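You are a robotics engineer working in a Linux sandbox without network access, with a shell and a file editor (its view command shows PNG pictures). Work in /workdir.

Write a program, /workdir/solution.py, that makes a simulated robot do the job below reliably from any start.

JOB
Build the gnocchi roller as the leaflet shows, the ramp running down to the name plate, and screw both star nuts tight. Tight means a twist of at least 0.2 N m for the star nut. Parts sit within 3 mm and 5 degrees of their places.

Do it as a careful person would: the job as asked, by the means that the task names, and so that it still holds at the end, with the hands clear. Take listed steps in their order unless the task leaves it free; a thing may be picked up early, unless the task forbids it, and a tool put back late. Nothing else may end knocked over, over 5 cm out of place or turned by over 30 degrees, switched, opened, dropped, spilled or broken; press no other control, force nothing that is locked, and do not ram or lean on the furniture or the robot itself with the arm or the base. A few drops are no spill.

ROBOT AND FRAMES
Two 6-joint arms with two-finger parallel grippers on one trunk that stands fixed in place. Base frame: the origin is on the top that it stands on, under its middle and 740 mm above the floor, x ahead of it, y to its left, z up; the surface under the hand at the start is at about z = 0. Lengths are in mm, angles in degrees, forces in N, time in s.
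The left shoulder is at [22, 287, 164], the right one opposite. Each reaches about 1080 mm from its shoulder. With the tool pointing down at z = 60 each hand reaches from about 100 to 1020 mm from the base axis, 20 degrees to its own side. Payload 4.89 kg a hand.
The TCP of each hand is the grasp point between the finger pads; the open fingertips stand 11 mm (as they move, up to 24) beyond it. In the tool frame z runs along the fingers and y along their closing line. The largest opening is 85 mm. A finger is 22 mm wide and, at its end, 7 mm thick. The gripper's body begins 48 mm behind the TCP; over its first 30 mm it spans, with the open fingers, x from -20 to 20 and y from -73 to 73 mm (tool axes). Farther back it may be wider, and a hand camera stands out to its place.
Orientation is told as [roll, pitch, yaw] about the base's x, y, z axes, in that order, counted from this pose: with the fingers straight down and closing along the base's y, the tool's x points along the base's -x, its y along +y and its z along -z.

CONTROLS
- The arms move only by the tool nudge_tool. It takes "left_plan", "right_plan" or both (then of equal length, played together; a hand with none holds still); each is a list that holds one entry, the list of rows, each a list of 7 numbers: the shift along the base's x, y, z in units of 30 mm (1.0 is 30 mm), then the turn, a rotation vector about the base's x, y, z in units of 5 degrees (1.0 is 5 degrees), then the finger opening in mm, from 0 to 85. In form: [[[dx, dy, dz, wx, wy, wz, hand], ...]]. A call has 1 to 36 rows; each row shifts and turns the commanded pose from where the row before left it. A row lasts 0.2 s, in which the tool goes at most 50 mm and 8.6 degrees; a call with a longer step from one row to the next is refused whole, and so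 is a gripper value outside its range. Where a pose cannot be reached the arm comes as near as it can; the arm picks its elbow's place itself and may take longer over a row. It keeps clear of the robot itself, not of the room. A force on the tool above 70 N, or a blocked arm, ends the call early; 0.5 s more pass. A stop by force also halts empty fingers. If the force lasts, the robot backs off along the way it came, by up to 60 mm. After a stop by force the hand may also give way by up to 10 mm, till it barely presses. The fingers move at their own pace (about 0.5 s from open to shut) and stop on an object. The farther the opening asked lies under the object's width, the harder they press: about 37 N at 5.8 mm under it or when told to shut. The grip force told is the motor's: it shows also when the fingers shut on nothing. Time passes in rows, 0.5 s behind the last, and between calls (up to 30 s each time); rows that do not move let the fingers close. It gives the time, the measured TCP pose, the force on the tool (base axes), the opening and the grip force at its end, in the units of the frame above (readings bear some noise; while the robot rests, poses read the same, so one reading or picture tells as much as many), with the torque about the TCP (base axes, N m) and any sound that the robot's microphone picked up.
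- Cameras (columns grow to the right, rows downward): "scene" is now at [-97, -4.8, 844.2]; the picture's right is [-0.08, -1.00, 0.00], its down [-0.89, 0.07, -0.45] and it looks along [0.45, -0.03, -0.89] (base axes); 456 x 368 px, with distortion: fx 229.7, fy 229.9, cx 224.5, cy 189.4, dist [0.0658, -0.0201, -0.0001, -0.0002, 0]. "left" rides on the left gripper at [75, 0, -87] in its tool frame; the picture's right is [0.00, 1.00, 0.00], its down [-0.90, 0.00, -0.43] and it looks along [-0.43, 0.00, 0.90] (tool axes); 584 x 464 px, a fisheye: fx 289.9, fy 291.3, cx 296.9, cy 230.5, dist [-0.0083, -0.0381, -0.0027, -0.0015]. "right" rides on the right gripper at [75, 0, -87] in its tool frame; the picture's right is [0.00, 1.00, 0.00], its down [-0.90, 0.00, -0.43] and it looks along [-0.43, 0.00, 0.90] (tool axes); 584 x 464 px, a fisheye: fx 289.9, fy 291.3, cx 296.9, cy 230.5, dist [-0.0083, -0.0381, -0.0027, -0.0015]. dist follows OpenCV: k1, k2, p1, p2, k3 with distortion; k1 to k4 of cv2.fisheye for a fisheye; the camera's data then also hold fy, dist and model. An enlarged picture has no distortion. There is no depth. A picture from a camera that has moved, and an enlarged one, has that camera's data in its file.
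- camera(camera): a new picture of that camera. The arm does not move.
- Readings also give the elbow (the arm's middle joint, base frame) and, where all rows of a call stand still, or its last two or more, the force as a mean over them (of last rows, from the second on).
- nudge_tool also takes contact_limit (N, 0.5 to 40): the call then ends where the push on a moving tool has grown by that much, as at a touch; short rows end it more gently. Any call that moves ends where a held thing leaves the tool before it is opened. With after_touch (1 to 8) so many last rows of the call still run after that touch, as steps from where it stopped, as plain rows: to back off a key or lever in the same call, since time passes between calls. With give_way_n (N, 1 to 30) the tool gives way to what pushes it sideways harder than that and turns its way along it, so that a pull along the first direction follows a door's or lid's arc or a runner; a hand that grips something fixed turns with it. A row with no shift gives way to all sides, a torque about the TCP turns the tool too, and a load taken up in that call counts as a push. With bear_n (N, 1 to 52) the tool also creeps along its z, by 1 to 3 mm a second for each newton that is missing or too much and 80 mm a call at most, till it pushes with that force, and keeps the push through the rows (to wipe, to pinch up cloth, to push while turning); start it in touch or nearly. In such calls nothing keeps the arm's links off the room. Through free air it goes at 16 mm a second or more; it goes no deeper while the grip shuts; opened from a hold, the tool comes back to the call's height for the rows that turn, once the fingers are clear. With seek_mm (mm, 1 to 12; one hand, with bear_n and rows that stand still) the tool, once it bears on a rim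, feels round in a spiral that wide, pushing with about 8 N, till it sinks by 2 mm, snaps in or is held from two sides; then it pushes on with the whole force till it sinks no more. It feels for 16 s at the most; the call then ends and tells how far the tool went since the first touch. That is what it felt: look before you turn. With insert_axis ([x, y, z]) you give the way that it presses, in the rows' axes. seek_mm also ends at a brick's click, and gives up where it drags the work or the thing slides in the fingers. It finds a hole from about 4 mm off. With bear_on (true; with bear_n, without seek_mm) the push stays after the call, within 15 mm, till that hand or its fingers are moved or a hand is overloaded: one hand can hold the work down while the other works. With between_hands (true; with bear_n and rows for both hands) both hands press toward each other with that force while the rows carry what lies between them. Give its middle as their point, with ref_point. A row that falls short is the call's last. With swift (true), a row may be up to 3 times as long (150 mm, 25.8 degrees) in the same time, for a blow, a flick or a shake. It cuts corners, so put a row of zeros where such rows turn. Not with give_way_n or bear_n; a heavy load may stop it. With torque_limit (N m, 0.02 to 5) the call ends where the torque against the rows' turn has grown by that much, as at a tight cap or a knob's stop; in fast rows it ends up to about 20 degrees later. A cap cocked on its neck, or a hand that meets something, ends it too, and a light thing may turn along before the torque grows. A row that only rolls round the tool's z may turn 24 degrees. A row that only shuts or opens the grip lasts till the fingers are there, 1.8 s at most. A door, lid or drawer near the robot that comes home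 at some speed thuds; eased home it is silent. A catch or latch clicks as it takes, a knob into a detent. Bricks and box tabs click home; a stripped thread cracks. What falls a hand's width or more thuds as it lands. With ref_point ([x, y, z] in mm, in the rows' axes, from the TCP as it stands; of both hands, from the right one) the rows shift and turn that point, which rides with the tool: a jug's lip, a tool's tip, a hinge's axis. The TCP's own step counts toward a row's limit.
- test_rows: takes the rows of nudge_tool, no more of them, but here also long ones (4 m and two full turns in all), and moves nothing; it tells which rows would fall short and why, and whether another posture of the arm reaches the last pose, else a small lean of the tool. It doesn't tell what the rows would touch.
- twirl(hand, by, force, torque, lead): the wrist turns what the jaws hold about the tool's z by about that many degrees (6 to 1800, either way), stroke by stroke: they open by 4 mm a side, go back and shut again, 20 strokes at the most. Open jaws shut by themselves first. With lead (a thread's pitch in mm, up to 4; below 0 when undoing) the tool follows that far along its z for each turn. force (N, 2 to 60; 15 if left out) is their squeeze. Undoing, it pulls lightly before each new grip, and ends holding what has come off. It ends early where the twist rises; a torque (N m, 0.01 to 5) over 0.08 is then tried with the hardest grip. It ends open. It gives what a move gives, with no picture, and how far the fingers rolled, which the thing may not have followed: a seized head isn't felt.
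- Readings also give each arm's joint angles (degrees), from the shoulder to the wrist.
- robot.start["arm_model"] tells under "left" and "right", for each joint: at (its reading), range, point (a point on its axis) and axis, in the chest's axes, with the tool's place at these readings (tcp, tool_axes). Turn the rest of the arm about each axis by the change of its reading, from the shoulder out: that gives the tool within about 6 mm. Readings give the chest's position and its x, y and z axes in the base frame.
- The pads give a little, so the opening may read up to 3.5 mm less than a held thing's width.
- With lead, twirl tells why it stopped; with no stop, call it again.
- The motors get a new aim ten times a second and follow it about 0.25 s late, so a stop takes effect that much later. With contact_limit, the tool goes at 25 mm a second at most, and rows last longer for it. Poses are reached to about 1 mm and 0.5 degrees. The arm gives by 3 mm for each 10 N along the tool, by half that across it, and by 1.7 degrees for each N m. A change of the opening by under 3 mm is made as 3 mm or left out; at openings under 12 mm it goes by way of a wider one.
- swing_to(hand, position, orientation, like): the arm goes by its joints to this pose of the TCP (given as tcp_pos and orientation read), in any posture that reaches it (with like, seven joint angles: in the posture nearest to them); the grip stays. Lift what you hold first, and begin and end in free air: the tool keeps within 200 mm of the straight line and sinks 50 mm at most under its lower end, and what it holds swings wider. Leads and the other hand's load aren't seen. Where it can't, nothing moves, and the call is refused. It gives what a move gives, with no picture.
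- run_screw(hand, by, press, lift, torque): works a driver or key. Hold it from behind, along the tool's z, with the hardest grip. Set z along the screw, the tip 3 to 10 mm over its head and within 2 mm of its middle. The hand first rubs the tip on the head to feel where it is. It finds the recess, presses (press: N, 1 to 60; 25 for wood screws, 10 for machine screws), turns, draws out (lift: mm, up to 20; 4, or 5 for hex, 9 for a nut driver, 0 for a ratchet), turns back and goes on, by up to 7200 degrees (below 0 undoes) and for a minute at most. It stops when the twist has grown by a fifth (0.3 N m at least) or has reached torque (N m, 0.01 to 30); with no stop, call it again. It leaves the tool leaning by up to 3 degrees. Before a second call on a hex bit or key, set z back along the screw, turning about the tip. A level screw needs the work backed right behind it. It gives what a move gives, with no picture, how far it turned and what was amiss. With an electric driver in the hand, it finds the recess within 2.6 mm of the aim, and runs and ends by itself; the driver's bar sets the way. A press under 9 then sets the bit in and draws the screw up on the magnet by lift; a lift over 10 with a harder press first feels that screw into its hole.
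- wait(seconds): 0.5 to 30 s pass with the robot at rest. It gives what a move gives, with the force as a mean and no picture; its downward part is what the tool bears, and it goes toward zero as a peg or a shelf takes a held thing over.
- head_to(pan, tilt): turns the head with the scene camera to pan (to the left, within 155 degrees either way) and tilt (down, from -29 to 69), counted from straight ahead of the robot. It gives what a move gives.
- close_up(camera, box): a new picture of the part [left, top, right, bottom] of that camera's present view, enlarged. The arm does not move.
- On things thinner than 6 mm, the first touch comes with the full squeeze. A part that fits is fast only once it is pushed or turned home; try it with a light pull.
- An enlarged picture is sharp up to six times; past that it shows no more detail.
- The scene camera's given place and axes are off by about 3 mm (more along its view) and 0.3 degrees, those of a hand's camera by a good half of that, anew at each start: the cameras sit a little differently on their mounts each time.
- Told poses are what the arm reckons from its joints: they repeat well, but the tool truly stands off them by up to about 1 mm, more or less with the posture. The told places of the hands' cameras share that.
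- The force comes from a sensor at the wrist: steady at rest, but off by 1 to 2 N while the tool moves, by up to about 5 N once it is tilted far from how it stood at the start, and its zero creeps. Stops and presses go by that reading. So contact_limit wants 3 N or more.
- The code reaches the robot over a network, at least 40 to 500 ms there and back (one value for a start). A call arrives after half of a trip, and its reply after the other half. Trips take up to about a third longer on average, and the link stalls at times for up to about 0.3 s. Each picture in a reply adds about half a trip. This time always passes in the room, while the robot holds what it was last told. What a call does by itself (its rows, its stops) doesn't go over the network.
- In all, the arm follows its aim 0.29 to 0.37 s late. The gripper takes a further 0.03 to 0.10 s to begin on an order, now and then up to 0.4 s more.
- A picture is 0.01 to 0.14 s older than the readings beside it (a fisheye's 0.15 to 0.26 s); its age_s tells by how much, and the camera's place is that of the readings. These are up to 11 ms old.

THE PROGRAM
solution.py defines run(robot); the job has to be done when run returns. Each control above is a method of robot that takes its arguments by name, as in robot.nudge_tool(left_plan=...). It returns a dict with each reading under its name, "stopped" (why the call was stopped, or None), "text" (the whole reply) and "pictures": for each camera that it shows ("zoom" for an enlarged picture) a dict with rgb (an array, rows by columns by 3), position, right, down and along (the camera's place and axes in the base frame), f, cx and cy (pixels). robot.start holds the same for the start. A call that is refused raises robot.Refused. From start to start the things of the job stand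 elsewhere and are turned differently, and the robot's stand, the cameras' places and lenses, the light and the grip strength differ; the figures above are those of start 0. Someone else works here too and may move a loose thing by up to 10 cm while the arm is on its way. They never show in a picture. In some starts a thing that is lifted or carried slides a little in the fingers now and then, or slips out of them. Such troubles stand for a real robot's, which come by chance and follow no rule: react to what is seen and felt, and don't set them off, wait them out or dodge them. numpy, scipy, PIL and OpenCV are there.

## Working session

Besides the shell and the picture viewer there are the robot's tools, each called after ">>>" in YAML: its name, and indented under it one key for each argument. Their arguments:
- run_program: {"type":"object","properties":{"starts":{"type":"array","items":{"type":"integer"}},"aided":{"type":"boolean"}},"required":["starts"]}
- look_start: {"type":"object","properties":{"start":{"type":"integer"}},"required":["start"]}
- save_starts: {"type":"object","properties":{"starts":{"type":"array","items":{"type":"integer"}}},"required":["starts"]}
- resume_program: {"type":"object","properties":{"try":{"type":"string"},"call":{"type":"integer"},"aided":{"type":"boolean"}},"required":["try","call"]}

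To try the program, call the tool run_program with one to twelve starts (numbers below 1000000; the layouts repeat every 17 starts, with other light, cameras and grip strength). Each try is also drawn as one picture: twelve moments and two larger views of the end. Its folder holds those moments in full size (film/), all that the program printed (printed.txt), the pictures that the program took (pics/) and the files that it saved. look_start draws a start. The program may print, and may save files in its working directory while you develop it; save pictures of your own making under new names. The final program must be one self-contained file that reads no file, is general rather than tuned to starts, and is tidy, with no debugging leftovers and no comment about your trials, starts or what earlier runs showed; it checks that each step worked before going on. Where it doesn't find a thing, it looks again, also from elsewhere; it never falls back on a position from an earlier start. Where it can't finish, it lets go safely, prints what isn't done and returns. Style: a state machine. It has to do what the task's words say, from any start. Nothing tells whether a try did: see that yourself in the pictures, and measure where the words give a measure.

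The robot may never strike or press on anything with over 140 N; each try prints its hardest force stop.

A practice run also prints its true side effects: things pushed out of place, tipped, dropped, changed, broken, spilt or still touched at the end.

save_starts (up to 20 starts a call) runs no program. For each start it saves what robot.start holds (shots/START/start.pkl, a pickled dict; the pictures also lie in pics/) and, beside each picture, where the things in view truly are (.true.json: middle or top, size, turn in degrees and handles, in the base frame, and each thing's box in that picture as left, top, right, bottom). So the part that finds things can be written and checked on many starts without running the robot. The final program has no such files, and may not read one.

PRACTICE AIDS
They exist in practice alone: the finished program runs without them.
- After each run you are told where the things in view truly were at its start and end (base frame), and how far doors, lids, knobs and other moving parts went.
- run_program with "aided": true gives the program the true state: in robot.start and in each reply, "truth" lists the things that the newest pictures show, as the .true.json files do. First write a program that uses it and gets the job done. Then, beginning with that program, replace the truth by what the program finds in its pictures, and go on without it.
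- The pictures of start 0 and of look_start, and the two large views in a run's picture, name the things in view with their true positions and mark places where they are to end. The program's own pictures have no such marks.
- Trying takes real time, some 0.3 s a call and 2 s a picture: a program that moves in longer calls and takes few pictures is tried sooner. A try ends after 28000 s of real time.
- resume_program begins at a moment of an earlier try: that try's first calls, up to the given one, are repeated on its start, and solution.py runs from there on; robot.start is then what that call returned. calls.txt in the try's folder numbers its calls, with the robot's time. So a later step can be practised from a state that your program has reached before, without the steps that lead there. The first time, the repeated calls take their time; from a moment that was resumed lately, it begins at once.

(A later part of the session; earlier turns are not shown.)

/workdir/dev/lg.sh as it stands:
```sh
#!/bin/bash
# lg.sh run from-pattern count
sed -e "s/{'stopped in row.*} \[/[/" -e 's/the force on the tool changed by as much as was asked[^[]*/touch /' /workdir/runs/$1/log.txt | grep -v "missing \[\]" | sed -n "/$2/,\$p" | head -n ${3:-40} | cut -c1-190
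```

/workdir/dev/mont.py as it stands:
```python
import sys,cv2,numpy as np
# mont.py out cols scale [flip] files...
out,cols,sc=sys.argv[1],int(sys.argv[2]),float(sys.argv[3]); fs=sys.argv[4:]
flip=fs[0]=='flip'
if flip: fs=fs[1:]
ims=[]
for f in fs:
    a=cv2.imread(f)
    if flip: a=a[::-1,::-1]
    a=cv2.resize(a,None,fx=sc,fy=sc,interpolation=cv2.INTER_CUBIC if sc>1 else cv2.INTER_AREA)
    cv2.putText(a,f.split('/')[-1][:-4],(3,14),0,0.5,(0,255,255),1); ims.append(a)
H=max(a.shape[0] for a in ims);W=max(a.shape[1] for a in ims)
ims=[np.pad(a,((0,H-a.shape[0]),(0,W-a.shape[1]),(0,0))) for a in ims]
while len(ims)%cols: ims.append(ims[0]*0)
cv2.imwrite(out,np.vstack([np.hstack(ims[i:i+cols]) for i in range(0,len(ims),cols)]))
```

```bash
cd /workdir && for s in 29 50 21 36; do echo "=== $s"; dev/lg.sh 021_start$s "DROP" 200 | grep -E "DROP|note|plan|SETBACK|INSPECT|MAKE|GIVE" | head -14; done
```

```text
=== 29
    DROP ramp row 32 of 43 [451.5 -17.8 190.0]
   note ramp [542.6 30.6 43.8] tilt162 yaw133 m0.67 moved 279
  plan LAY left c57.7 w 54 open 72 72 lean 46>60 from [542.6 30.6 43.8] tilt162 yaw133 to [466.9 384.9 71.0] tilt90 yaw180
  plan MOVE left c79.9 w 54 open 72 72 lean 18>2 from [543.2 28.7 39.7] tilt169 yaw124 to [446.9 -190.2 39.4] tilt163 yaw90
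  plan MOVE right c102.7 w 54 open 72 72 lean 2>2 from [447.0 -190.0 38.5] tilt163 yaw90 to [447.1 -190.3 39.4] tilt163 yaw90
  plan MOVE right c126.7 w 54 open 72 72 lean 2>2 from [447.7 -190.6 37.8] tilt163 yaw90 to [446.8 -190.2 39.4] tilt163 yaw90
  plan MOVE right c150.5 w 54 open 72 72 lean 2>2 from [447.0 -190.0 38.3] tilt163 yaw90 to [446.9 -190.1 39.4] tilt163 yaw90
  plan MOVE right c174.6 w 54 open 72 72 lean 2>2 from [447.5 -189.9 38.1] tilt163 yaw90 to [446.7 -190.2 39.4] tilt163 yaw90
  plan MOVE right c198.6 w 54 open 72 72 lean 2>2 from [448.2 -190.4 38.1] tilt163 yaw90 to [446.7 -190.0 39.4] tilt163 yaw90
  plan MOVE right c222.8 w 54 open 72 72 lean 2>2 from [447.7 -190.9 37.8] tilt163 yaw90 to [446.7 -190.3 39.4] tilt163 yaw90
  plan MOVE right c246.7 w 54 open 72 72 lean 2>2 from [447.4 -190.9 37.7] tilt163 yaw90 to [446.6 -190.2 39.4] tilt163 yaw90
  plan MOVE right c270.8 w 54 open 72 72 lean 2>2 from [446.6 -190.6 37.9] tilt163 yaw90 to [446.5 -190.4 39.4] tilt163 yaw90
  SETBACK stopped in row 6 (right hand): the held thing left the tool; the commanded pose is now the measured one
   note ramp [446.1 -192.0 37.0] tilt164 yaw90 m0.87 moved 109
=== 50
    DROP ramp row 32 of 43 [443.9 -5.8 188.7]
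   note ramp [433.0 -148.4 37.7] tilt164 yaw-4 m0.84 moved 316
  plan MOVE right c80.4 w 54 open 72 72 lean 1>2 from [433.0 -148.4 37.7] tilt164 yaw-4 to [453.3 -189.2 39.4] tilt163 yaw-90
  plan MOVE right c102.8 w 54 open 72 72 lean 1>2 from [452.8 -188.9 38.5] tilt164 yaw-90 to [454.7 -189.3 39.4] tilt163 yaw-90
  plan MOVE right c126.9 w 54 open 72 72 lean 1>2 from [454.4 -190.0 38.5] tilt164 yaw-90 to [454.3 -189.4 39.4] tilt163 yaw-90
  plan MOVE right c150.9 w 54 open 72 72 lean 1>2 from [454.8 -189.1 38.4] tilt164 yaw-90 to [454.6 -189.5 39.4] tilt163 yaw-90
  plan MOVE right c174.8 w 54 open 72 72 lean 1>2 from [454.3 -190.0 38.5] tilt164 yaw-90 to [454.6 -189.4 39.4] tilt163 yaw-90
  plan MOVE right c198.9 w 54 open 72 72 lean 1>2 from [454.6 -189.7 38.4] tilt164 yaw-90 to [454.7 -189.4 39.4] tilt163 yaw-90
  plan MOVE right c222.9 w 54 open 72 72 lean 1>2 from [454.7 -189.5 38.4] tilt164 yaw-90 to [454.7 -189.3 39.4] tilt163 yaw-90
  plan MOVE right c246.9 w 54 open 72 72 lean 1>2 from [455.2 -189.9 38.4] tilt164 yaw-90 to [454.6 -189.3 39.4] tilt163 yaw-90
  plan MOVE right c270.8 w 54 open 72 72 lean 1>2 from [455.3 -189.1 38.6] tilt164 yaw-90 to [454.7 -189.2 39.4] tilt163 yaw-90
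  plan MOVE right c295.0 w 54 open 72 72 lean 1>2 from [455.0 -189.6 38.3] tilt164 yaw-90 to [454.3 -189.5 39.4] tilt163 yaw-90
  plan MOVE right c318.9 w 54 open 72 72 lean 1>2 from [454.5 -189.9 38.4] tilt164 yaw-90 to [454.3 -189.4 39.4] tilt163 yaw-90
  plan MOVE right c342.9 w 54 open 72 72 lean 1>2 from [454.4 -189.1 38.5] tilt164 yaw-90 to [454.8 -189.4 39.4] tilt163 yaw-90
=== 21
    DROP ramp row 22 of 41 [432.6 -64.8 189.1]
   note ramp [337.8 -67.3 16.4] tilt159 yaw61 m0.85 moved 260
INSPECT t=119 cpu=67 wall=14:11:11 call~64 ramp
MAKE_ROOM t=145 cpu=70 wall=14:11:48 call~68 ramp
INSPECT t=145 cpu=70 wall=14:11:48 call~68 ramp
MAKE_ROOM t=156 cpu=72 wall=14:12:11 call~72 ramp
INSPECT t=156 cpu=72 wall=14:12:11 call~72 ramp
MAKE_ROOM t=168 cpu=75 wall=14:12:39 call~76 ramp
INSPECT t=168 cpu=75 wall=14:12:39 call~76 ramp
MAKE_ROOM t=179 cpu=78 wall=14:13:07 call~80 ramp
INSPECT t=179 cpu=78 wall=14:13:07 call~80 ramp
MAKE_ROOM t=191 cpu=80 wall=14:13:30 call~84 ramp
INSPECT t=191 cpu=80 wall=14:13:30 call~84 ramp
MAKE_ROOM t=202 cpu=83 wall=14:13:56 call~88 ramp
=== 36
    DROP ramp row 32 of 43 [321.8 15.2 189.5]
   note ramp [217.2 -44.2 29.8] tilt157 yaw-151 m0.85 moved 270
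INSPECT t=120 cpu=252 wall=14:19:21 call~64 ramp
MAKE_ROOM t=162 cpu=255 wall=14:20:38 call~68 ramp
INSPECT t=162 cpu=255 wall=14:20:38 call~68 ramp
MAKE_ROOM t=173 cpu=258 wall=14:21:06 call~72 ramp
INSPECT t=173 cpu=258 wall=14:21:06 call~72 ramp
MAKE_ROOM t=185 cpu=261 wall=14:21:32 call~76 ramp
INSPECT t=185 cpu=261 wall=14:21:32 call~76 ramp
MAKE_ROOM t=197 cpu=264 wall=14:21:58 call~80 ramp
INSPECT t=197 cpu=264 wall=14:21:58 call~80 ramp
MAKE_ROOM t=209 cpu=267 wall=14:22:25 call~84 ramp
INSPECT t=209 cpu=267 wall=14:22:25 call~84 ramp
MAKE_ROOM t=220 cpu=270 wall=14:22:53 call~88 ramp
```

```bash
cd /workdir && for d in runs/0*; do if [ -f $d/log.txt ] && [[ $d != runs/021* ]]; then grep -n -B12 -A8 "SETBACK.*\(left the tool\|left the fingers\)" $d/log.txt | grep -E "plan |! nudge.*left the tool|note |SETBACK.*fingers" | sed -e "s#^#$(basename $d) #" -e 's/the held thing left the tool[^[]*/LEFT /' | cut -c1-200; fi; done | head -90
```

```text
012_start9 262-  plan STAND left c2.4 w 26.2 open 44 44 lean 40>40 from [529.2 -64.0 181.2] tilt0 yaw0 to [528.5 -63.9 16.0] tilt0 yaw0
012_start9 266-    ! nudge_tool stopped in row 18 (left hand): LEFT [540.8 -69.2 145.9] F [1.6 0.2 -1.0] T [0.04, 0.26, 0.1] gap 16.4
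012_start9 271-   note star nut [412.4 -24.9 24.0] tilt87 yaw105 m0.68 moved 146
012_start9 274-  plan STAND left c5.1 w 26.2 open 44 44 lean 42>45 from [412.4 -24.9 24.0] tilt87 yaw-58 to [528.5 -63.9 16.0] tilt0 yaw-60
012_start9 409-  plan STAND left c1.3 w 24 open 42 42 lean 19>19 from [543.4 -78.8 181.9] tilt0 yaw-30 to [542.6 -78.0 16.0] tilt0 yaw-30
012_start9 413-    ! nudge_tool stopped in row 4 (left hand): LEFT [553.7 -87.1 223.7] F [1.3 0.4 -0.5] T [0.0, 0.23, 0.1] gap 12.0
012_start9 418-   note dough pusher [519.2 -292.6 57.9] tilt123 yaw-25 m0.60 moved 288
013_start27 188-  plan STAND left c2.3 w 26.2 open 44 44 lean 20>20 from [176.3 273.1 16.1] tilt0 yaw17 to [551.9 -197.4 16.0] tilt0 yaw30
013_start27 195-    ! nudge_tool row 4 (left hand): LEFT [182.4 270.0 212.4] F [-0.4 -0.7 -1.0] T [0.11, -0.02, -0.04] gap 16.4
013_start27 199-   note star nut [184.2 277.6 22.3] tilt76 yaw162 m0.80 moved 182
014_start25 255-  plan MOUNT left c0.4 w 24 open 42 42 lean 0>0 from [559.1 151.8 -0.3] tilt0 yaw-1 to [414.3 21.3 109.6] tilt0 yaw-90
014_start25 262-    ! nudge_tool row 6 (left hand): LEFT [557.5 150.7 249.3] F [0.1 -0.4 0.2] T [0.07, 0.03, -0.04] gap 12.4
014_start25 267-   note dough pusher [869.9 -509.2 22.7] tilt83 yaw172 m0.52 moved 761
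014_start30 186-  plan MOUNT left c0.1 w 26.2 open 44 44 lean 0>0 from [579.9 -84.8 16.1] tilt0 yaw30 to [380.0 -58.4 110.3] tilt0 yaw18
014_start30 193-    ! nudge_tool row 7 (left hand): LEFT [579.4 -85.1 95.5] F [-0.5 0.3 0.2] T [-0.04, -0.07, 0.01] gap 15.8
014_start30 198-   note star nut [580.5 -85.4 15.0] tilt0 yaw26 m0.71 moved 26
014_start30 201-  plan MOUNT left c0.5 w 26.2 open 44 44 lean 0>0 from [580.5 -85.4 15.0] tilt0 yaw26 to [380.0 -58.4 110.3] tilt0 yaw-42
014_start35 206-  plan MOUNT right c0.5 w 26.2 open 44 44 lean 0>0 from [529.7 -170.7 16.7] tilt0 yaw89 to [414.6 68.3 110.5] tilt0 yaw150
014_start35 213-    ! nudge_tool row 8 (right hand): LEFT [492.0 -92.4 232.6] F [0.4 -0.1 -0.3] T [0.01, 0.06, 0.0] gap 16.4
014_start35 217-   note star nut [522.7 -157.8 22.2] tilt80 yaw-162 m0.65 moved 226
014_start35 220-  plan STAND right c47.6 w 26.2 open 44 44 lean 27>53 from [522.7 -157.8 22.2] tilt80 yaw69 to [530.4 -169.0 16.0] tilt0 yaw180
014_start35 242-  plan MOUNT right c0.7 w 26.2 open 44 44 lean 0>0 from [528.7 -170.5 17.1] tilt0 yaw152 to [414.6 68.3 110.5] tilt0 yaw-90
014_start35 249-    ! nudge_tool row 3 (right hand): LEFT [530.7 -171.2 178.7] F [-0.1 -0.1 -1.1] T [0.01, 0.02, -0.02] gap 16.4
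014_start35 253-   note star nut [530.6 -171.0 14.6] tilt0 yaw47 m0.77 moved 109
014_start35 256-  plan MOUNT right c0.9 w 26.2 open 44 44 lean 0>0 from [530.6 -171.0 14.6] tilt0 yaw167 to [414.6 68.3 110.5] tilt0 yaw150
015_start42 241-  plan MOUNT left c2.6 w 39.6 open 58 58 lean 0>0 from [558.4 150.8 -0.0] tilt0 yaw-0 to [414.0 20.6 110.2] tilt0 yaw-90
015_start42 248-    ! nudge_tool row 12 (left hand): LEFT [475.9 78.1 229.4] F [0.1 0.5 -0.3] T [-0.1, 0.04, -0.02] gap 29.6
015_start42 252-   note dough pusher [573.3 145.9 13.7] tilt74 yaw175 m0.70 moved 270
015_start42 255-  plan MOUNT left c9.7 w 24 open 42 36 lean 29>45 from [573.3 145.9 13.7] tilt74 yaw-5 to [414.0 20.6 110.2] tilt0 yaw90
015_start61 41-  plan MOUNT left c2.3 w 16 open 34 34 lean 0>0 from [520.3 -264.9 16.3] tilt0 yaw135 to [367.1 -55.9 20.3] tilt0 yaw136
015_start61 48-    ! nudge_tool row 9 (left hand): LEFT [421.4 -129.9 170.0] F [0.3 0.2 0.9] T [-0.03, 0.03, -0.02] gap 6.4
015_start61 52-   note side frame [453.7 -174.7 16.3] tilt0 yaw136 m0.72 moved 94
015_start61 55-  plan MOUNT right c1.8 w 16 open 34 34 lean 0>0 from [453.7 -174.7 16.3] tilt0 yaw136 to [367.1 -55.9 20.3] tilt0 yaw136
015_start61 95-  plan MOUNT right c0.8 w 35.4 open 53 53 lean 0>0 from [197.9 82.1 34.7] tilt0 yaw48 to [319.2 -34.8 85.3] tilt0 yaw-44
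015_start61 102-    ! nudge_tool row 5 (right hand): LEFT [212.9 67.6 149.6] F [0.1 0.6 -0.3] T [-0.12, 0.02, -0.03] gap 25.6
015_start61 106-   note plain roller [167.9 110.8 33.2] tilt0 yaw44 m0.80 moved 124
019_start39 140-  plan MOUNT right c1.7 w 36.8 open 55 55 lean 0>0 from [557.8 -241.0 17.2] tilt0 yaw84 to [414.7 19.8 104.3] tilt0 yaw90
019_start39 147-    ! nudge_tool row 7 (right hand): LEFT [517.0 -165.0 151.4] F [-0.3 0.9 -0.7] T [-0.11, -0.06, -0.01] gap 26.7
019_start39 151-   note hopper [524.6 -186.1 19.3] tilt0 yaw85 m0.91 moved 101
019_start39 154-  plan MOUNT right c1.5 w 36.8 open 55 55 lean 0>0 from [524.6 -186.1 19.3] tilt0 yaw85 to [414.7 19.8 104.3] tilt0 yaw-90
019_start40 19-   note star nut [557.1 260.2 27.6] tilt90 yaw-69 m0.73 
019_start40 23-  plan MOUNT right c3.9 w 54 open 59 72 lean 0>0 from [391.1 -181.1 16.1] tilt0 yaw-90 to [450.9 19.1 20.0] tilt0 yaw90
019_start40 30-    ! nudge_tool row 6 (right hand): LEFT [400.5 -167.3 141.6] F [-0.6 -0.3 0.0] T [0.04, -0.1, 0.01] gap 44.3
019_start40 34-   note ramp [392.4 -180.8 14.5] tilt0 yaw-90 m0.93 moved 101
019_start40 37-  plan MOUNT left c3.8 w 54 open 62 72 lean 0>0 from [392.4 -180.8 14.5] tilt0 yaw-90 to [450.9 19.1 20.0] tilt0 yaw90
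019_start40 75-  plan MOUNT right c1.5 w 16 open 34 34 lean 0>0 from [380.4 -325.9 16.0] tilt0 yaw90 to [416.1 68.1 19.8] tilt0 yaw90
019_start40 82-    ! nudge_tool row 11 (right hand): LEFT [400.3 -106.3 165.6] F [0.1 -0.6 0.8] T [0.09, 0.0, 0.0] gap 5.8
019_start40 86-   note side frame [397.1 -165.4 15.0] tilt0 yaw89 m0.90 moved 94
019_start40 89-  plan MOUNT left c1.6 w 16 open 34 34 lean 0>0 from [397.1 -165.4 15.0] tilt0 yaw89 to [416.1 68.1 19.8] tilt0 yaw90
019_start40 96-    ! nudge_tool row 12 (left hand): LEFT [413.1 33.3 224.9] F [-0.1 0.2 0.8] T [0.02, -0.04, 0.01] gap 6.5
019_start40 100-   note side frame [324.3 99.9 29.0] tilt93 yaw33 m0.66 moved 233
019_start40 103-  plan LAY right c63.6 w 25.8 open 44 44 lean 6>0 from [324.3 99.9 29.0] tilt93 yaw-147 to [431.3 -247.6 24.0] tilt90 yaw61
019_start45 194-  plan STAND left c17.8 w 26.2 open 44 44 lean 25>53 from [435.3 340.5 21.3] tilt78 yaw-14 to [532.9 264.2 16.0] tilt0 yaw0
019_start45 201-    ! nudge_tool row 15 (left hand): LEFT [504.2 287.8 96.2] F [-0.4 0.3 0.5] T [-0.01, 0.0, 0.01] gap 16.5
019_start45 205-   note star nut [594.2 379.7 24.0] tilt78 yaw-59 m0.71 moved 138
019_start45 208-  plan STAND left c20.4 w 26.2 open 44 44 lean 30>60 from [577.3 -172.0 27.7] tilt90 yaw-67 to [353.9 231.0 16.0] tilt0 yaw-30
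019_start45 294-  plan MOUNT right c3.0 w 39.6 open 58 58 lean 2>0 from [448.2 -190.0 16.7] tilt2 yaw-0 to [452.8 39.7 110.5] tilt0 yaw80
019_start45 301-    ! nudge_tool row 11 (right hand): LEFT [451.1 -84.2 217.7] F [0.1 0.9 -0.6] T [-0.1, 0.03, 0.01] gap 29.7
019_start45 305-   note dough pusher [568.1 0.3 13.6] tilt77 yaw4 m0.79 moved 241
019_start45 308-  plan MOUNT left c9.7 w 24 open 42 36 lean 32>45 from [568.1 0.3 13.6] tilt77 yaw4 to [452.8 39.7 110.5] tilt0 yaw80
019_start49 242-  plan MOUNT left c2.8 w 39.6 open 58 58 lean 0>0 from [463.4 244.9 15.4] tilt0 yaw146 to [414.5 19.5 109.7] tilt0 yaw90
019_start49 249-    ! nudge_tool row 7 (left hand): LEFT [463.2 244.9 86.8] F [0.3 -0.7 -0.2] T [0.06, 0.0, 0.0] gap 29.1
019_start49 254-   note dough pusher [459.1 253.5 15.0] tilt0 yaw156 m0.72 moved 27
019_start49 257-  plan MOUNT right c3.4 w 39.6 open 58 58 lean 0>0 from [459.1 253.5 15.0] tilt0 yaw156 to [414.5 19.5 109.7] tilt0 yaw-90
019_start78 138-  plan MOUNT left c0.3 w 36.8 open 55 55 lean 0>0 from [674.8 -158.4 15.9] tilt0 yaw121 to [330.9 -21.9 104.3] tilt0 yaw136
019_start78 145-    ! nudge_tool row 5 (left hand): LEFT [601.9 -129.5 106.0] F [0.0 -1.3 -0.3] T [0.17, -0.01, 0.0] gap 26.4
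019_start78 149-   note hopper [654.8 -150.1 15.2] tilt0 yaw121 m0.87 moved 82
019_start78 152-  plan MOUNT left c2.0 w 36.8 open 55 55 lean 0>0 from [654.8 -150.1 15.2] tilt0 yaw121 to [330.9 -21.9 104.3] tilt0 yaw-44
```

```bash
cd /workdir && for s in 27 31 34; do echo "=== $s"; grep -E "DROP|note|plan|SETBACK|MAKE|GIVE|seated" runs/021_start$s/log.txt | sed -n '/DROP/,$p' | uniq | cut -c1-180 | head -42; done
```

```text
=== 27
    DROP ramp row 18 of 41 [425.4 -116.9 182.7]
   note ramp [435.0 -123.6 4.0] tilt0 yaw-114 m0.76 moved 151
  plan MOUNT left c2.7 w 54 open 72 72 lean 0>0 from [435.0 -123.6 4.0] tilt0 yaw-114 to [356.0 3.8 20.0] tilt0 yaw136
  SETBACK the hand would not fit at the place with the part held so
  SETBACK there is no place for the part that is held
GIVE_UP t=243 cpu=268 wall=14:24:24 call~100 ramp
=== 31
    DROP ramp row 26 of 41 [430.6 -47.9 188.9]
   note ramp [389.1 -137.9 36.0] tilt163 yaw-36 m0.86 moved 284
  plan MOVE right c80.8 w 54 open 72 72 lean 2>2 from [389.1 -137.9 36.0] tilt163 yaw-36 to [453.7 -189.4 39.4] tilt163 yaw-90
  plan MOVE right c103.4 w 54 open 72 72 lean 1>2 from [453.1 -189.7 37.8] tilt164 yaw-90 to [459.2 -189.4 39.4] tilt163 yaw-90
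  plan MOVE right c127.4 w 54 open 72 72 lean 1>2 from [459.3 -189.0 37.7] tilt164 yaw-90 to [453.3 -189.6 39.4] tilt163 yaw-90
  plan MOVE right c151.5 w 54 open 72 72 lean 1>2 from [453.6 -190.0 37.6] tilt164 yaw-90 to [453.0 -189.5 39.4] tilt163 yaw-90
  plan MOVE right c175.5 w 54 open 72 72 lean 1>2 from [453.0 -189.4 37.6] tilt164 yaw-90 to [465.1 -189.6 39.4] tilt163 yaw-90
  SETBACK stopped in row 5 (right hand): the held thing left the tool; the commanded pose is now the measured one
   note ramp [456.4 -192.3 35.8] tilt164 yaw-90 m0.85 moved 112
  plan MOVE left c200.8 w 54 open 72 72 lean 2>2 from [453.9 -190.7 37.5] tilt167 yaw-91 to [453.2 -189.8 39.4] tilt163 yaw-90
  plan MOVE left c224.3 w 54 open 72 72 lean 1>2 from [453.6 -190.0 37.9] tilt164 yaw-90 to [453.8 -188.9 39.4] tilt163 yaw-90
  plan MOVE left c248.7 w 54 open 72 72 lean 1>2 from [453.6 -189.4 38.0] tilt164 yaw-90 to [461.0 -189.1 39.4] tilt163 yaw-90
  plan MOVE left c272.5 w 54 open 72 72 lean 1>2 from [460.6 -189.5 38.0] tilt164 yaw-90 to [453.5 -189.1 39.4] tilt163 yaw-90
  plan MOVE left c296.1 w 54 open 72 72 lean 1>2 from [453.5 -188.8 38.2] tilt164 yaw-90 to [453.6 -189.1 39.4] tilt163 yaw-90
  plan MOVE left c320.1 w 54 open 72 72 lean 1>2 from [453.2 -189.8 38.2] tilt164 yaw-90 to [453.5 -189.1 39.4] tilt163 yaw-90
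  SETBACK stopped in row 6 (left hand): the held thing left the tool; the commanded pose is now the measured one
   note ramp [451.8 -189.4 13.7] tilt0 yaw90 m0.74 moved 163
  plan MOUNT left c3.0 w 54 open 72 72 lean 0>0 from [451.8 -189.4 13.7] tilt0 yaw90 to [456.3 26.1 19.9] tilt0 yaw85
   seated d067 True off [1.7 -1.2 1.4] m0.80 s1.00 base [0.2 0.3 -0.2 0.1 -0.0 -0.0]
  plan MOUNT right c1.5 w 16 open 34 34 lean 0>0 from [379.9 -254.7 16.3] tilt0 yaw90 to [417.9 -19.7 20.0] tilt0 yaw86
    DROP first side frame row 6 of 14 [399.6 -136.8 146.6]
   note side frame [393.8 -166.7 16.7] tilt0 yaw88 m0.89 moved 99
  plan MOUNT left c1.6 w 16 open 34 34 lean 0>0 from [393.8 -166.7 16.7] tilt0 yaw88 to [417.9 -19.7 20.0] tilt0 yaw86
   seated d078 True off [0.7 0.5 0.1] m0.90 s0.97 base [0.0 0.3 0.1 0.0 -0.1 0.0]
  plan MOUNT right c1.6 w 16 open 34 34 lean 0>0 from [380.3 -324.8 16.0] tilt0 yaw90 to [424.9 78.3 20.0] tilt0 yaw86
    DROP second side frame row 18 of 21 [421.8 54.5 224.4]
   note side frame [371.0 -19.2 183.4] tilt175 yaw86 m0.76 moved 173
  plan LAY right c51.3 w 16 open 34 34 lean 50>40 from [371.0 -19.2 183.4] tilt175 yaw86 to [413.3 -168.4 60.8] tilt95 yaw60
  plan STAND right c38.8 w 16 open 34 34 lean 58>60 from [353.4 -275.2 84.7] tilt113 yaw-180 to [430.2 -289.6 16.0] tilt0 yaw30
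  SETBACK the fingers shut to 7 mm instead of 16
   note side frame [772.4 47.8 86.0] tilt177 yaw90 m0.57 moved 549
  SETBACK there is no way to handle the side frame
GIVE_UP t=1171 cpu=567 wall=15:00:28 call~604 second side frame
=== 34
    DROP ramp row 32 of 41 [391.4 -59.2 189.4]
   note ramp [491.5 -44.8 9.0] tilt0 yaw-106 m0.70 moved 236
   note star nut [535.0 -82.3 16.8] tilt80 yaw133 m0.67 moved 29
  plan MOUNT left c1.6 w 54 open 72 72 lean 0>0 from [491.5 -44.8 9.0] tilt0 yaw-106 to [374.3 -21.0 19.9] tilt0 yaw135
  plan LAY left c54.1 w 54 open 72 72 lean 28>60 from [483.1 -43.4 40.6] tilt171 yaw77 to [531.2 -157.6 71.0] tilt90 yaw150
  plan LAY left c64.1 w 54 open 72 72 lean 0>0 from [530.8 -158.7 69.9] tilt90 yaw150 to [529.5 -180.1 71.0] tilt90 yaw30
  plan MOUNT left c5.9 w 54 open 72 72 lean 45>45 from [529.1 -180.6 69.4] tilt90 yaw30 to [374.5 -21.4 20.0] tilt0 yaw135
   seated d026 True off [0.8 -0.2 0.2] m0.91 s1.00 base [0.1 -0.0 -0.2 0.0 0.0 0.0]
  plan MOUNT left c2.3 w 16 open 34 34 lean 1>0 from [521.3 -270.5 14.6] tilt1 yaw134 to [384.9 -80.5 19.8] tilt0 yaw135
    DROP first side frame row 10 of 14 [412.2 -118.3 224.8]
   note side frame [409.0 -142.7 12.8] tilt74 yaw-38 m0.81 moved 225
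  plan MOUNT left c3.2 w 16 open 34 34 lean 15>15 from [569.5 -314.7 15.5] tilt0 yaw135 to [384.9 -80.5 19.8] tilt0 yaw135
   seated d037 True off [0.1 0.5 0.4] m0.82 s0.95 base [0.4 0.2 0.4 -0.0 -0.0 0.1]
  plan STAND left c38.8 w 78.2 open 85.0 85.0 lean 19>55 from [409.0 -142.7 12.8] tilt74 yaw142 to [579.9 -254.0 16.0] tilt0 yaw180
  plan STAND left c53.0 w 78.2 open 85.0 85.0 lean 36>55 from [676.8 -45.7 7.8] tilt91 yaw-43 to [579.7 -254.5 16.0] tilt0 yaw-120
  plan MOUNT left c3.0 w 16 open 34 34 lean 17>15 from [652.6 -7.7 23.3] tilt32 yaw-135 to [315.1 -11.2 20.2] tilt0 yaw-45
  plan LAY left c64.2 w 16 open 34 34 lean 47>40 from [777.7 -90.4 85.0] tilt174 yaw-135 to [542.5 -275.8 60.8] tilt95 yaw120
  SETBACK the fingers shut to 5 mm instead of 16
   note star nut [528.5 -42.7 20.5] tilt82 yaw57 m0.66 moved 60
   note side frame [580.2 -291.8 16.2] tilt0 yaw-180 m0.27 
   note side frame [535.6 -289.7 16.4] tilt0 yaw70 m0.19 
   note side frame [273.2 393.6 85.0] tilt176 yaw135 m0.45 
   note side frame [494.6 -289.7 16.2] tilt0 yaw110 m0.02 
   note side frame [253.5 -208.8 91.4] tilt177 yaw-136 m0.50 
   note side frame [579.4 -291.4 14.3] tilt0 yaw0 m0.23 
   note side frame [539.2 -276.3 15.3] tilt0 yaw76 m0.17 
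   note side frame [566.6 -255.7 19.5] tilt84 yaw-22 m0.35 
   note side frame [429.5 -200.9 16.9] tilt0 yaw135 m0.56 
  plan MOUNT left c2.3 w 16 open 34 34 lean 0>0 from [429.5 -200.9 16.9] tilt0 yaw135 to [315.1 -11.2 20.2] tilt0 yaw135
  plan LAY left c59.8 w 16 open 34 34 lean 7>5 from [455.5 -179.2 62.0] tilt96 yaw135 to [615.9 -233.5 60.8] tilt95 yaw120
  plan LAY left c65.3 w 16 open 34 34 lean 28>55 from [362.6 -113.0 158.0] tilt176 yaw178 to [542.9 -275.9 60.8] tilt95 yaw-60
  plan STAND left c48.2 w 16 open 34 34 lean 19>60 from [338.9 -132.6 108.1] tilt79 yaw134 to [579.6 -254.7 16.0] tilt0 yaw-0
MAKE_ROOM t=1558 cpu=2043 wall=15:35:23 call~395 second side frame
MAKE_ROOM t=1571 cpu=2047 wall=15:35:50 call~399 second side frame
MAKE_ROOM t=1584 cpu=2050 wall=15:36:18 call~403 second side frame
  SETBACK there is no way to handle the side frame
GIVE_UP t=1584 cpu=2050 wall=15:36:18 call~403 second side frame
```

```bash
cd /workdir && grep -n -A24 "note ramp \[451.8" runs/021_start31/log.txt | cut -c1-170; ls runs/021_start31 | grep -E "d06[0-9]"; rm -f view/a.png; python3 dev/mont.py view/a.png 3 0.8 runs/021_start31/d06[1-8]*.jpg
```

```text
216:   note ramp [451.8 -189.4 13.7] tilt0 yaw90 m0.74 moved 163
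217-   d060 missing []
218-CHOOSE t=765 cpu=291 wall=14:41:45 call~382 ramp
219-  plan MOUNT left c3.0 w 54 open 72 72 lean 0>0 from [451.8 -189.4 13.7] tilt0 yaw90 to [456.3 26.1 19.9] tilt0 yaw85
220-APPROACH t=765 cpu=291 wall=14:41:57 call~386 ramp
221-   see d061 ramp d [-1.6 1.7 -1.2 0.3 -2.1 0.2] m0.80 e0.74 c0.95 s0.88
222-   see d062 ramp d [0.0 -0.4 1.0 -0.4 0.2 0.0] m0.78 e0.71 c0.95 s1.00
223-GRASP t=782 cpu=292 wall=14:42:20 call~391 ramp
224-  gap 54.0
225-CARRY t=794 cpu=292 wall=14:42:45 call~398 ramp
226-INSERT t=800 cpu=292 wall=14:43:04 call~400 ramp
227-   hold d063 [0.1 -0.1 -2.2 -0.1 -2.1 0.1] m0.87 e0.85 c0.90 s0.50 gap 54.0
228-   base d064 [0.5 -0.3 -0.1 0.4 0.1 0.3] m0.86 s0.41 to go [-0.3 0.8 -130.2 -0.6 -1.8 0.1]
229-   hold d065 [0.2 -0.1 -0.5 -0.1 -0.2 -0.1] m0.89 e0.88 c0.90 s0.49 gap 54.0
230-   base d066 [-0.3 -0.1 0.4 -0.2 -0.0 0.0] m0.90 s0.39 to go [-0.0 -0.7 -22.2 0.0 -0.2 0.0]
231-    ! nudge_tool row 10 (left hand): touch  [451.3 27.0 45.9] F [-0.7 1.0 3.0] T [-0.05, -0.12, 0.01] gap 54.0
232-    feel short by [1.0 0.4 2.9]
233-RELEASE t=818 cpu=293 wall=14:44:00 call~412 ramp
234-VERIFY t=823 cpu=293 wall=14:44:09 call~414 ramp
235-   seated d067 True off [1.7 -1.2 1.4] m0.80 s1.00 base [0.2 0.3 -0.2 0.1 -0.0 -0.0]
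236-SURVEY t=823 cpu=293 wall=14:44:10 call~415 first side frame
237-   d068 missing []
238-CHOOSE t=831 cpu=297 wall=14:44:34 call~425 first side frame
239-  plan MOUNT right c1.5 w 16 open 34 34 lean 0>0 from [379.9 -254.7 16.3] tilt0 yaw90 to [417.9 -19.7 20.0] tilt0 yaw86
240-APPROACH t=831 cpu=298 wall=14:44:44 call~433 first side frame
d060_stock.jpg
d061_seeramp.jpg
d062_seeramp.jpg
d063_hold.jpg
d064_base.jpg
d065_hold.jpg
d066_base.jpg
d067_seated.jpg
d068_stock.jpg
d069_seeside.jpg
```

View /workdir/view/a.png

```text
read_image /workdir/view/a.png failed: ret.returncode=1, ret.stderr=b'convert: the picture is 4269x2655 pixels; each side may be at most 4096\n'
```

```bash
cd /workdir && rm -f view/a.png; python3 dev/mont.py view/a.png 3 0.7 runs/021_start31/d06[1-7]*.jpg; python3 -c "
import cv2; print(cv2.imread('view/a.png').shape)"
```

```text
(1227, 1227, 3)
```

View /workdir/view/a.png

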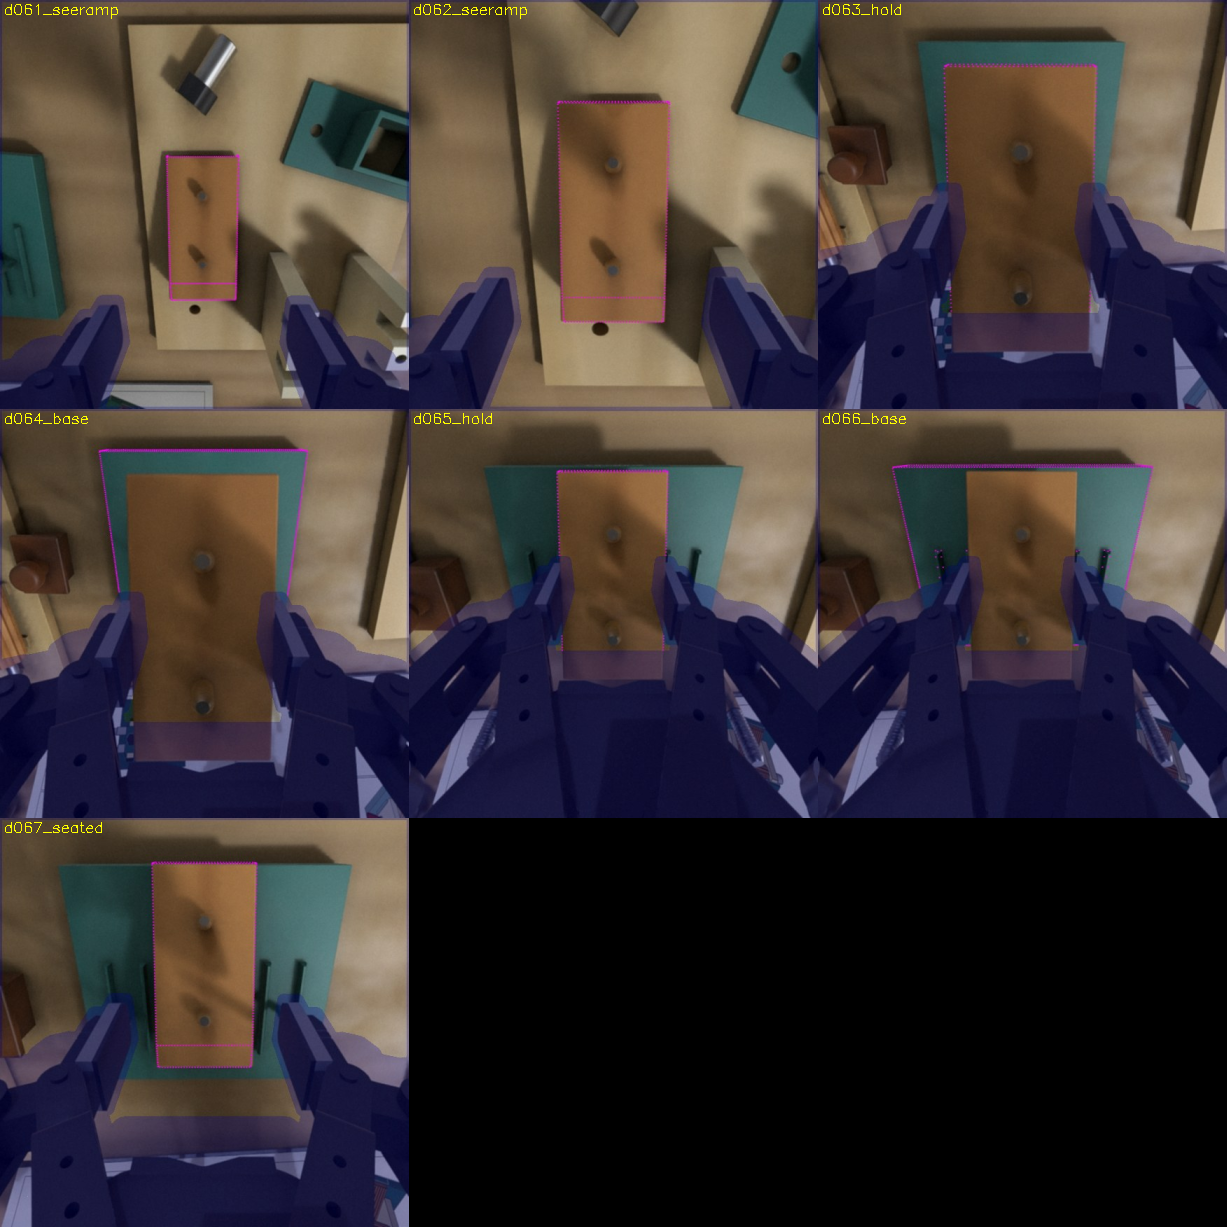

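```bash
cd /workdir && cat dev/t_fall.py dev/fallsum.py dev/common.py; cat src/c_arm.py
```

```text
# planner on parts that have come to rest at random: t_fall.py seed count [kinds]
_a=__import__('sys').argv[:]; __name__='x'
exec(open('/workdir/dev/t_plan.py').read())
def ps(p): return '%s tilt%.0f yaw%.0f'%(p[:3,3].round(),angle_between(p[:3,2],UP),heading(p[:2,0]))
def scene(seed,only=None):
    rng=np.random.default_rng(seed); d=sorted(TR)[rng.integers(len(TR))]; j,w=setup(d)
    n=rng.choice([i for i,s in enumerate(STEPS) if not only or s.kind.name[:3] in only])
    for _ in range(n):
        c=j.candidates()[0]; c.pose=w.base.pose@j.step.place@rot_x(50*(c.kind is CRANK_ROLLER)); w.mount(c); j.steps.pop(0)
    part=j.candidates()[0]
    for other in j.candidates()[1:]: w.parts.remove(other) if rng.random()<2 else 0
    a,b=part.middle,apply(w.base.pose,j.step.place[:3,3]); H=w.hulls(part); rel=w.relief(part); rests=part.kind.rests_to(3)
    if part.kind is NUT: rests=[np.eye(4),rot_x(79),rot_x(79)@rot_z(30),rot_x(79)@rot_z(15),rot_x(180)]
    k=rng.integers(len(rests))
    for _ in range(2000):
        xy=a+rng.random()*(b-a)+rng.normal(0,45,3); pose=rot_z(rng.random()*360)@rests[k]
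        pose=shift(*(xy-apply(pose,part.shape.middle))*[1,1,0])@pose; P=apply(pose,part.shape.points); lo=P[:,2].min()
        feet=P[P[:,2]<lo+3]; g=rel.under(feet)
        if np.ptp(g)>0.1 or g[0]>21: continue
        pose=lifted(pose,g[0]-lo); P=apply(pose,part.shape.points)
        if H.distance(P[P[:,2]>g[0]+3]).min()>0.5 and (part.shape.hulls.moved(pose).distance(np.concatenate([apply(t.pose,t.shape.points) for t in w.standing(part)])).min()>-0.5): break
    else: return None
    part.pose=pose; part.handled=1
    return j,w,part,d,k,g[0]
if __name__=='x' and len(_a)>2 and 't_fall' in _a[0]:
  for seed in (eval(_a[1]) if ',' in _a[1] else range(int(_a[1]),int(_a[1])+int(_a[2]))):
    s=scene(seed,_a[3:])
    if not s: continue
    j,w,part,d,k,g=s; line=[]; t0=time.time(); start=ps(part.pose); ok=False
    for tries in range(5):
        p,pu=j.best_plan(j.body.hands,*j.tasks())
        if not p: p,pu=j.best_plan(j.body.hands,w.beside(part),ASIDE)
        if not p: break
        line.append('%s%s%.0f'%('' if p.part is part else '*',pu.name[:3],p.cost-DETOURS[pu]*(1+p.part.handled))); p.part.pose=p.place; p.part.handled+=1
        if p.part.kind is RAMP and 40<angle_between(p.place[:3,2],UP)<50:
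            q=min((p.place@rot_y(a) for a in(18,-18)),key=lambda q:angle_between(q[:3,2],UP)); p.part.pose=lifted(q,BOARD_TOP-apply(q,RAMP.shape.points)[:,2].min())
        if pu is Purpose.MOUNT: ok=True; break
    print('ok  ' if ok else 'FAIL',seed,d[-7:],part.kind.name[:6],'rest',k,'on %.0f'%g,start,*line,'%.0fs'%(time.time()-t0),flush=True)
import sys,re,collections
c=collections.defaultdict(lambda:[0,0,0,[]])
for f in sys.argv[1:]:
  for l in open(f):
    m=re.match(r'(\S+) +(\d+) (\S+) (.{4}).* rest (\d+) .*yaw-?\d+(.*) \d+s',l)
    if not m: print(l.strip()); continue
    e=c[m[4],m[5]]; e[0]+=1
    if m[1]=='FAIL': e[1]+=1; e[3].append(m[2])
    else: e[2]+=len(m[6].split())
for k in sorted(c): e=c[k]; print(k,'%d/%d fail'%(e[1],e[0]),'moves %.1f'%(e[2]/max(1,e[0]-e[1])),*e[3])
import pickle,time,glob,sys,os,json
for f in sorted(glob.glob('/workdir/src/*.py'))+['/workdir/dev/dbg.py']: exec(compile(open(f).read(),f,'exec'))
KIND={'gnocchi roller base':BASE,'ridged ramp':RAMP,'side frame':FRAME,'plain roller':PLAIN_ROLLER,'crank roller':CRANK_ROLLER,'hopper':HOPPER,'dough pusher':PUSHER,'star nut':NUT,'gnocchi roller leaflet':LEAFLET,'side frame board':FRAME_BOARD,'roller board':ROLLER_BOARD}
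MOUNT=shift(*CAMERA_PLACE)@rot_y(-CAMERA_TILT)@rot_z(90)
def mkview(pics,arms,hand=None):
    cam=Camera.__new__(Camera); cam.correction=np.eye(4); cam.table_tint=np.array([0.18,0.33]); v=View(pics,cam)
    for h in (HANDS if hand is None else (hand,)):
        T=shift(330,260 if h=='left' else -260,580)@DOWNWARD if hand is None else v.told@inv(MOUNT)
        v.mask([apply(T,s.corners) for s in gripper_shape(85).in_view.solids],1.5 if hand else 8)
        if not hand:
            ball=unit(np.array(list(itertools.product((-1,0,1),repeat=3))))
            v.mask([np.r_[a[0]+ball*rr,b[0]+ball*rr] for a,b,rr in arms[h].posture(T[None])[2]],10)
    if not hand: v.mask([s.corners for s in MAST.shape.hulls.solids],8)
    cam.balance(v)
    return v
def loadviews(d):
    out,am,chest=pickle.load(open(d+'/survey.pkl','rb')); arms={h:Arm(am[h],np.array(chest)) for h in HANDS}
    views=[('scene',mkview([p for tag,p,r in out if tag=='tile'],arms))]
    for i,(tag,p,r) in enumerate(out):
        if tag in('wide','near'):
            h='right' if i<11 else 'left'; views.append((h,mkview([p],arms,h)))
    return views


# ---------------------------------------------------------------- the robot's own shape

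HANDS = ("left", "right")
DOWNWARD = rot_y(180)
WIDEST = 85.0
CAMERA_PLACE = np.array([75.0, 0.0, -87.0])
CAMERA_TILT = 25.5
BALL = unit([way for way in itertools.product((-1, 0, 1), repeat=3) if any(way)])


def knuckle(gap):
    """Angle of a finger's inner link, and y and z of its far joint in the tool frame."""
    y = gap / 2 + 7.2
    angle = np.arcsin((y - 12.7) / 57.15)
    return angle, y, 57.15 * np.cos(angle) - 76.5


def fingertip(gap):
    """How far the fingertips stand beyond the TCP."""
    return knuckle(gap)[2] + 43.9


def link_outline(a, b, radius):
    points = np.r_[circle(radius, 8) + a, circle(radius, 8) + b]
    return points[ConvexHull(points).vertices]


@functools.cache
def gripper_shape(gap):
    """The gripper in the tool frame, at an opening in whole mm."""
    shape = Shape()
    angle, y, z = knuckle(gap)
    swing = np.radians(34.8) - angle
    upper, lower = (30.6 + 31.5 * np.cos(swing), -83 + 31.5 * np.sin(swing)), (y + 16.5, z - 6)
    for place in (SIDEWAYS, rot_z(180) @ SIDEWAYS):
        shape.prism(rectangle(3.5, 18.75) + [gap / 2 + 3.5, z + 25.15], -11, 11, "black", place)
        shape.prism(rectangle(3, 18.5) + [gap / 2 + 10, z + 19], -8.5, 8.5, "black", place)
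        for a, b, half in (((y, z), lower, 15), ((12.7, -76.5), (y, z), 19.5), (upper, lower, 15),
                           ((30.6, -83), upper, 7)):
            shape.prism(link_outline(a, b, 6.6), -half, half, "black", place)
    shape.prism(np.array([(-37, -103), (37, -103), (41, -78), (17, -48), (-17, -48), (-41, -78.0)]),
                -19, 19, "black", SIDEWAYS)
    shape.prism(circle(38, 12), -160, -95, "black")
    shape.prism(rectangle(13, 16) + [-43, 0], -120, -82, "black")
    shape.in_view = Hulls(shape.hulls.solids)
    shape.prism(rectangle(13, 13), -26, 0, "black", shift(*CAMERA_PLACE) @ rot_y(-CAMERA_TILT))
    shape.prism(rectangle(22, 6) + [-32, 0], -18, -6, "black", shift(*CAMERA_PLACE) @ rot_y(-CAMERA_TILT))
    shape.finish(spacing=5.0, skin_spacing=7.0)
    return shape


def straight(start, end, step, step_angle, long_way=False):
    """Tool poses along a straight move, both ends included."""
    swing = rotvec(aligning(start[:3, 2], end[:3, 2]))
    spin = rotvec(inv(turn(swing) @ start) @ end)[2]
    spin -= 360 * np.sign(spin) * long_way
    count = int(max(np.linalg.norm(end[:3, 3] - start[:3, 3]) / step,
                    np.hypot(np.linalg.norm(swing), spin) / step_angle)) + 1
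    shares = np.linspace(0, 1, count + 1)[:, None]
    poses = np.tile(np.eye(4), (count + 1, 1, 1))
    poses[:, :3, :3] = (Rotation.from_rotvec(shares * swing, degrees=True).as_matrix() @ start[:3, :3]
                        @ Rotation.from_rotvec(shares * UP * spin, degrees=True).as_matrix())
    poses[:, :3, 3] = start[:3, 3] + shares * (end[:3, 3] - start[:3, 3])
    return poses


class Arm:
    """Where an arm's links lie for a pose of its tool, in the posture that the arm starts in."""

    wrist, hand = 100.0, 242.0

    def __init__(self, model, chest):
        points = np.array(model["point"]) + chest
        across = np.array(model["axis"][1])
        self.root = points[0]
        self.upper, self.fore = (np.linalg.norm(np.cross(points[b] - points[a], across)) for a, b in ((1, 3), (3, 4)))
        self.offset = (points[6] - points[0]) @ across
        self.ranges = np.array(model["range"])

    def posture(self, poses):
        """For each tool pose: the leeway to the arm's limits (1 is ample, 0 none), the wrist's roll, and the
        links as (from, to, radius)."""
        along = poses[:, :3, 2]
        centre = poses[:, :3, 3] - self.hand * along
        out = centre - self.root
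        flat = np.hypot(out[:, 0], out[:, 1])
        bearing = np.arctan2(out[:, 1], out[:, 0]) - np.arcsin(np.clip(self.offset / flat, -1, 1))
        ahead = np.c_[np.cos(bearing), np.sin(bearing), 0 * bearing]
        across = np.cross(UP, ahead)
        stub = unit(np.cross(along, across))
        wrist = centre - self.wrist * stub
        x, z = np.einsum("ij,ij->i", wrist - self.root, ahead), wrist[:, 2] - self.root[2]
        span = np.hypot(x, z)
        bend = np.arccos(np.clip((span ** 2 - self.upper ** 2 - self.fore ** 2) / (2 * self.upper * self.fore), -1, 1))
        lean = np.arctan2(x, z) - np.arctan2(self.fore * np.sin(bend), self.upper + self.fore * np.cos(bend))
        pitch = np.degrees(lean + bend - np.arctan2(-stub[:, 2], np.einsum("ij,ij->i", stub, ahead)))
        roll = np.degrees(np.arctan2(np.einsum("ij,ij->i", poses[:, :3, 0], np.cross(along, stub)),
                                     -np.einsum("ij,ij->i", poses[:, :3, 0], stub)))
        leeway = np.minimum((flat - abs(self.offset)) / 40, (1 - np.abs(np.einsum("ij,ij->i", along, across))) / 0.07)
        lean_angle, bend_angle = np.degrees([lean, bend])
        for joint, angle, spare in ((1, lean_angle, 20), (3, bend_angle, 12), (4, pitch, 10), (6, roll, 12)):
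            low, high = self.ranges[joint]
            leeway = np.minimum(leeway, np.minimum(angle - low, high - angle) / spare)
        side = np.sign(self.offset) * across
        root = np.tile(self.root, (len(poses), 1))
        elbow = root + self.upper * (np.sin(lean)[:, None] * ahead + np.cos(lean)[:, None] * UP)
        links = [(root + 38 * side, root + 158 * side, 60), (root + 138 * side, elbow + 138 * side, 50),
                 (elbow + 27 * side, elbow + 147 * side, 56), (elbow + 7 * side, wrist - 127 * side, 40),
                 (wrist - 147 * side, wrist, 42), (wrist - 10 * stub, centre, 42),
                 (centre - 20 * along, centre + 70 * along, 42)]
        return leeway, roll, links

    def balls(self, poses):
        """Leeway, roll, and the links as rows of balls: centres (pose, ball, 3) and radii."""
        leeway, roll, links = self.posture(poses)
        centres, radii = [], []
        for a, b, radius in links:
            count = int(np.linalg.norm(b[0] - a[0]) / 25) + 2
            centres.append(a[:, None] + np.linspace(0, 1, count)[:, None] * (b - a)[:, None])
            radii += [radius] * count
        return leeway, roll, np.concatenate(centres, 1), np.array(radii, float)

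    def sweep(self, start, end, step, step_angle):
        """Tool poses along a straight move, rolling the way round that the wrist allows."""
        poses = straight(start, end, step, step_angle)
        if np.abs(np.diff(self.posture(poses)[1])).max() > 180:
            return straight(start, end, step, step_angle, long_way=True)
        return poses
```

View /workdir/start0/pics/000_scene.png

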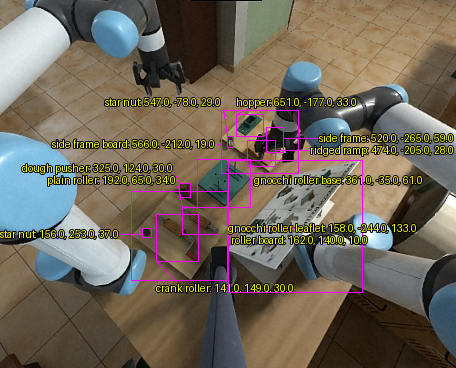

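```bash
cd /workdir && export OMP_NUM_THREADS=1 OPENBLAS_NUM_THREADS=1 && (timeout 560 python3 dev/t_fall.py 0 100 > /tmp/f0.txt 2>&1 & timeout 560 python3 dev/t_fall.py 100 100 > /tmp/f1.txt 2>&1; wait); python3 dev/fallsum.py /tmp/f0.txt /tmp/f1.txt; grep -h FAIL /tmp/f0.txt /tmp/f1.txt | sort -k4,4 -k6,7
```

```text
('cran', '0') 0/8 fail moves 1.4
('cran', '1') 0/12 fail moves 1.2
('doug', '0') 0/5 fail moves 1.0
('doug', '1') 0/3 fail moves 1.7
('doug', '2') 0/5 fail moves 1.0
('doug', '3') 0/5 fail moves 2.0
('doug', '4') 0/2 fail moves 2.0
('doug', '5') 0/6 fail moves 2.5
('hopp', '0') 0/5 fail moves 1.0
('hopp', '1') 3/7 fail moves 2.5 0 43 180
('hopp', '2') 1/10 fail moves 3.0 45
('plai', '0') 0/15 fail moves 1.2
('ramp', '0') 0/3 fail moves 1.0
('ramp', '1') 0/2 fail moves 1.5
('ramp', '2') 0/1 fail moves 1.0
('ramp', '3') 0/1 fail moves 2.0
('ramp', '4') 2/6 fail moves 2.0 29 150
('ramp', '5') 3/3 fail moves 0.0 113 149 173
('ramp', '6') 0/2 fail moves 2.0
('side', '0') 0/11 fail moves 1.0
('side', '1') 1/6 fail moves 2.0 71
('side', '2') 0/7 fail moves 1.6
('side', '3') 1/9 fail moves 2.0 157
('star', '0') 0/8 fail moves 1.1
('star', '1') 2/14 fail moves 2.2 21 28
('star', '2') 1/6 fail moves 2.4 146
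('star', '3') 0/7 fail moves 2.3
('star', '4') 1/11 fail moves 3.8 9
FAIL 0 _start7 hopper rest 1 on 0 [ 426. -104.   28.] tilt108 yaw1 *LAY7 15s
FAIL 180 start11 hopper rest 1 on 0 [ 626. -168.   28.] tilt108 yaw-71 *STA6 6s
FAIL 43 _start2 hopper rest 1 on 16 [ 170. -100.   44.] tilt108 yaw-39 LAY25 LAY23 LAY23 LAY23 LAY23 8s
FAIL 45 _start8 hopper rest 2 on 16 [ 409. -276.   50.] tilt180 yaw63 LAY18 LAY19 LAY19 LAY19 LAY19 7s
FAIL 150 _start2 ramp rest 4 on 0 [ 349. -105.   27.] tilt90 yaw11 STA13 STA17 STA17 STA17 STA17 4s
FAIL 29 _start9 ramp rest 4 on 0 [410. -56.  27.] tilt90 yaw116 1s
FAIL 113 start13 ramp rest 5 on 0 [ 464. -101.   23.] tilt163 yaw145 1s
FAIL 149 start13 ramp rest 5 on 0 [507. -72.  23.] tilt163 yaw133 1s
FAIL 173 _start7 ramp rest 5 on 0 [424. -98.  23.] tilt163 yaw-100 2s
FAIL 71 _start9 side f rest 1 on 16 [ 513. -112.   24.] tilt90 yaw-98 LAY26 LAY25 LAY25 LAY25 LAY25 6s
FAIL 157 _start0 side f rest 3 on 16 [ 524. -191.  101.] tilt180 yaw10 LAY19 LAY14 LAY14 LAY14 LAY14 6s
FAIL 21 start13 star n rest 1 on 0 [451. -72.   7.] tilt79 yaw152 23s
FAIL 28 _start4 star n rest 1 on 0 [453. 174.   7.] tilt79 yaw-45 24s
FAIL 146 _start8 star n rest 2 on 0 [350. 180.   8.] tilt79 yaw47 20s
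FAIL 9 start16 star n rest 4 on 16 [498. 251.  58.] tilt180 yaw-50 MOV14 MOV12 MOV12 MOV12 MOV12 106s
```

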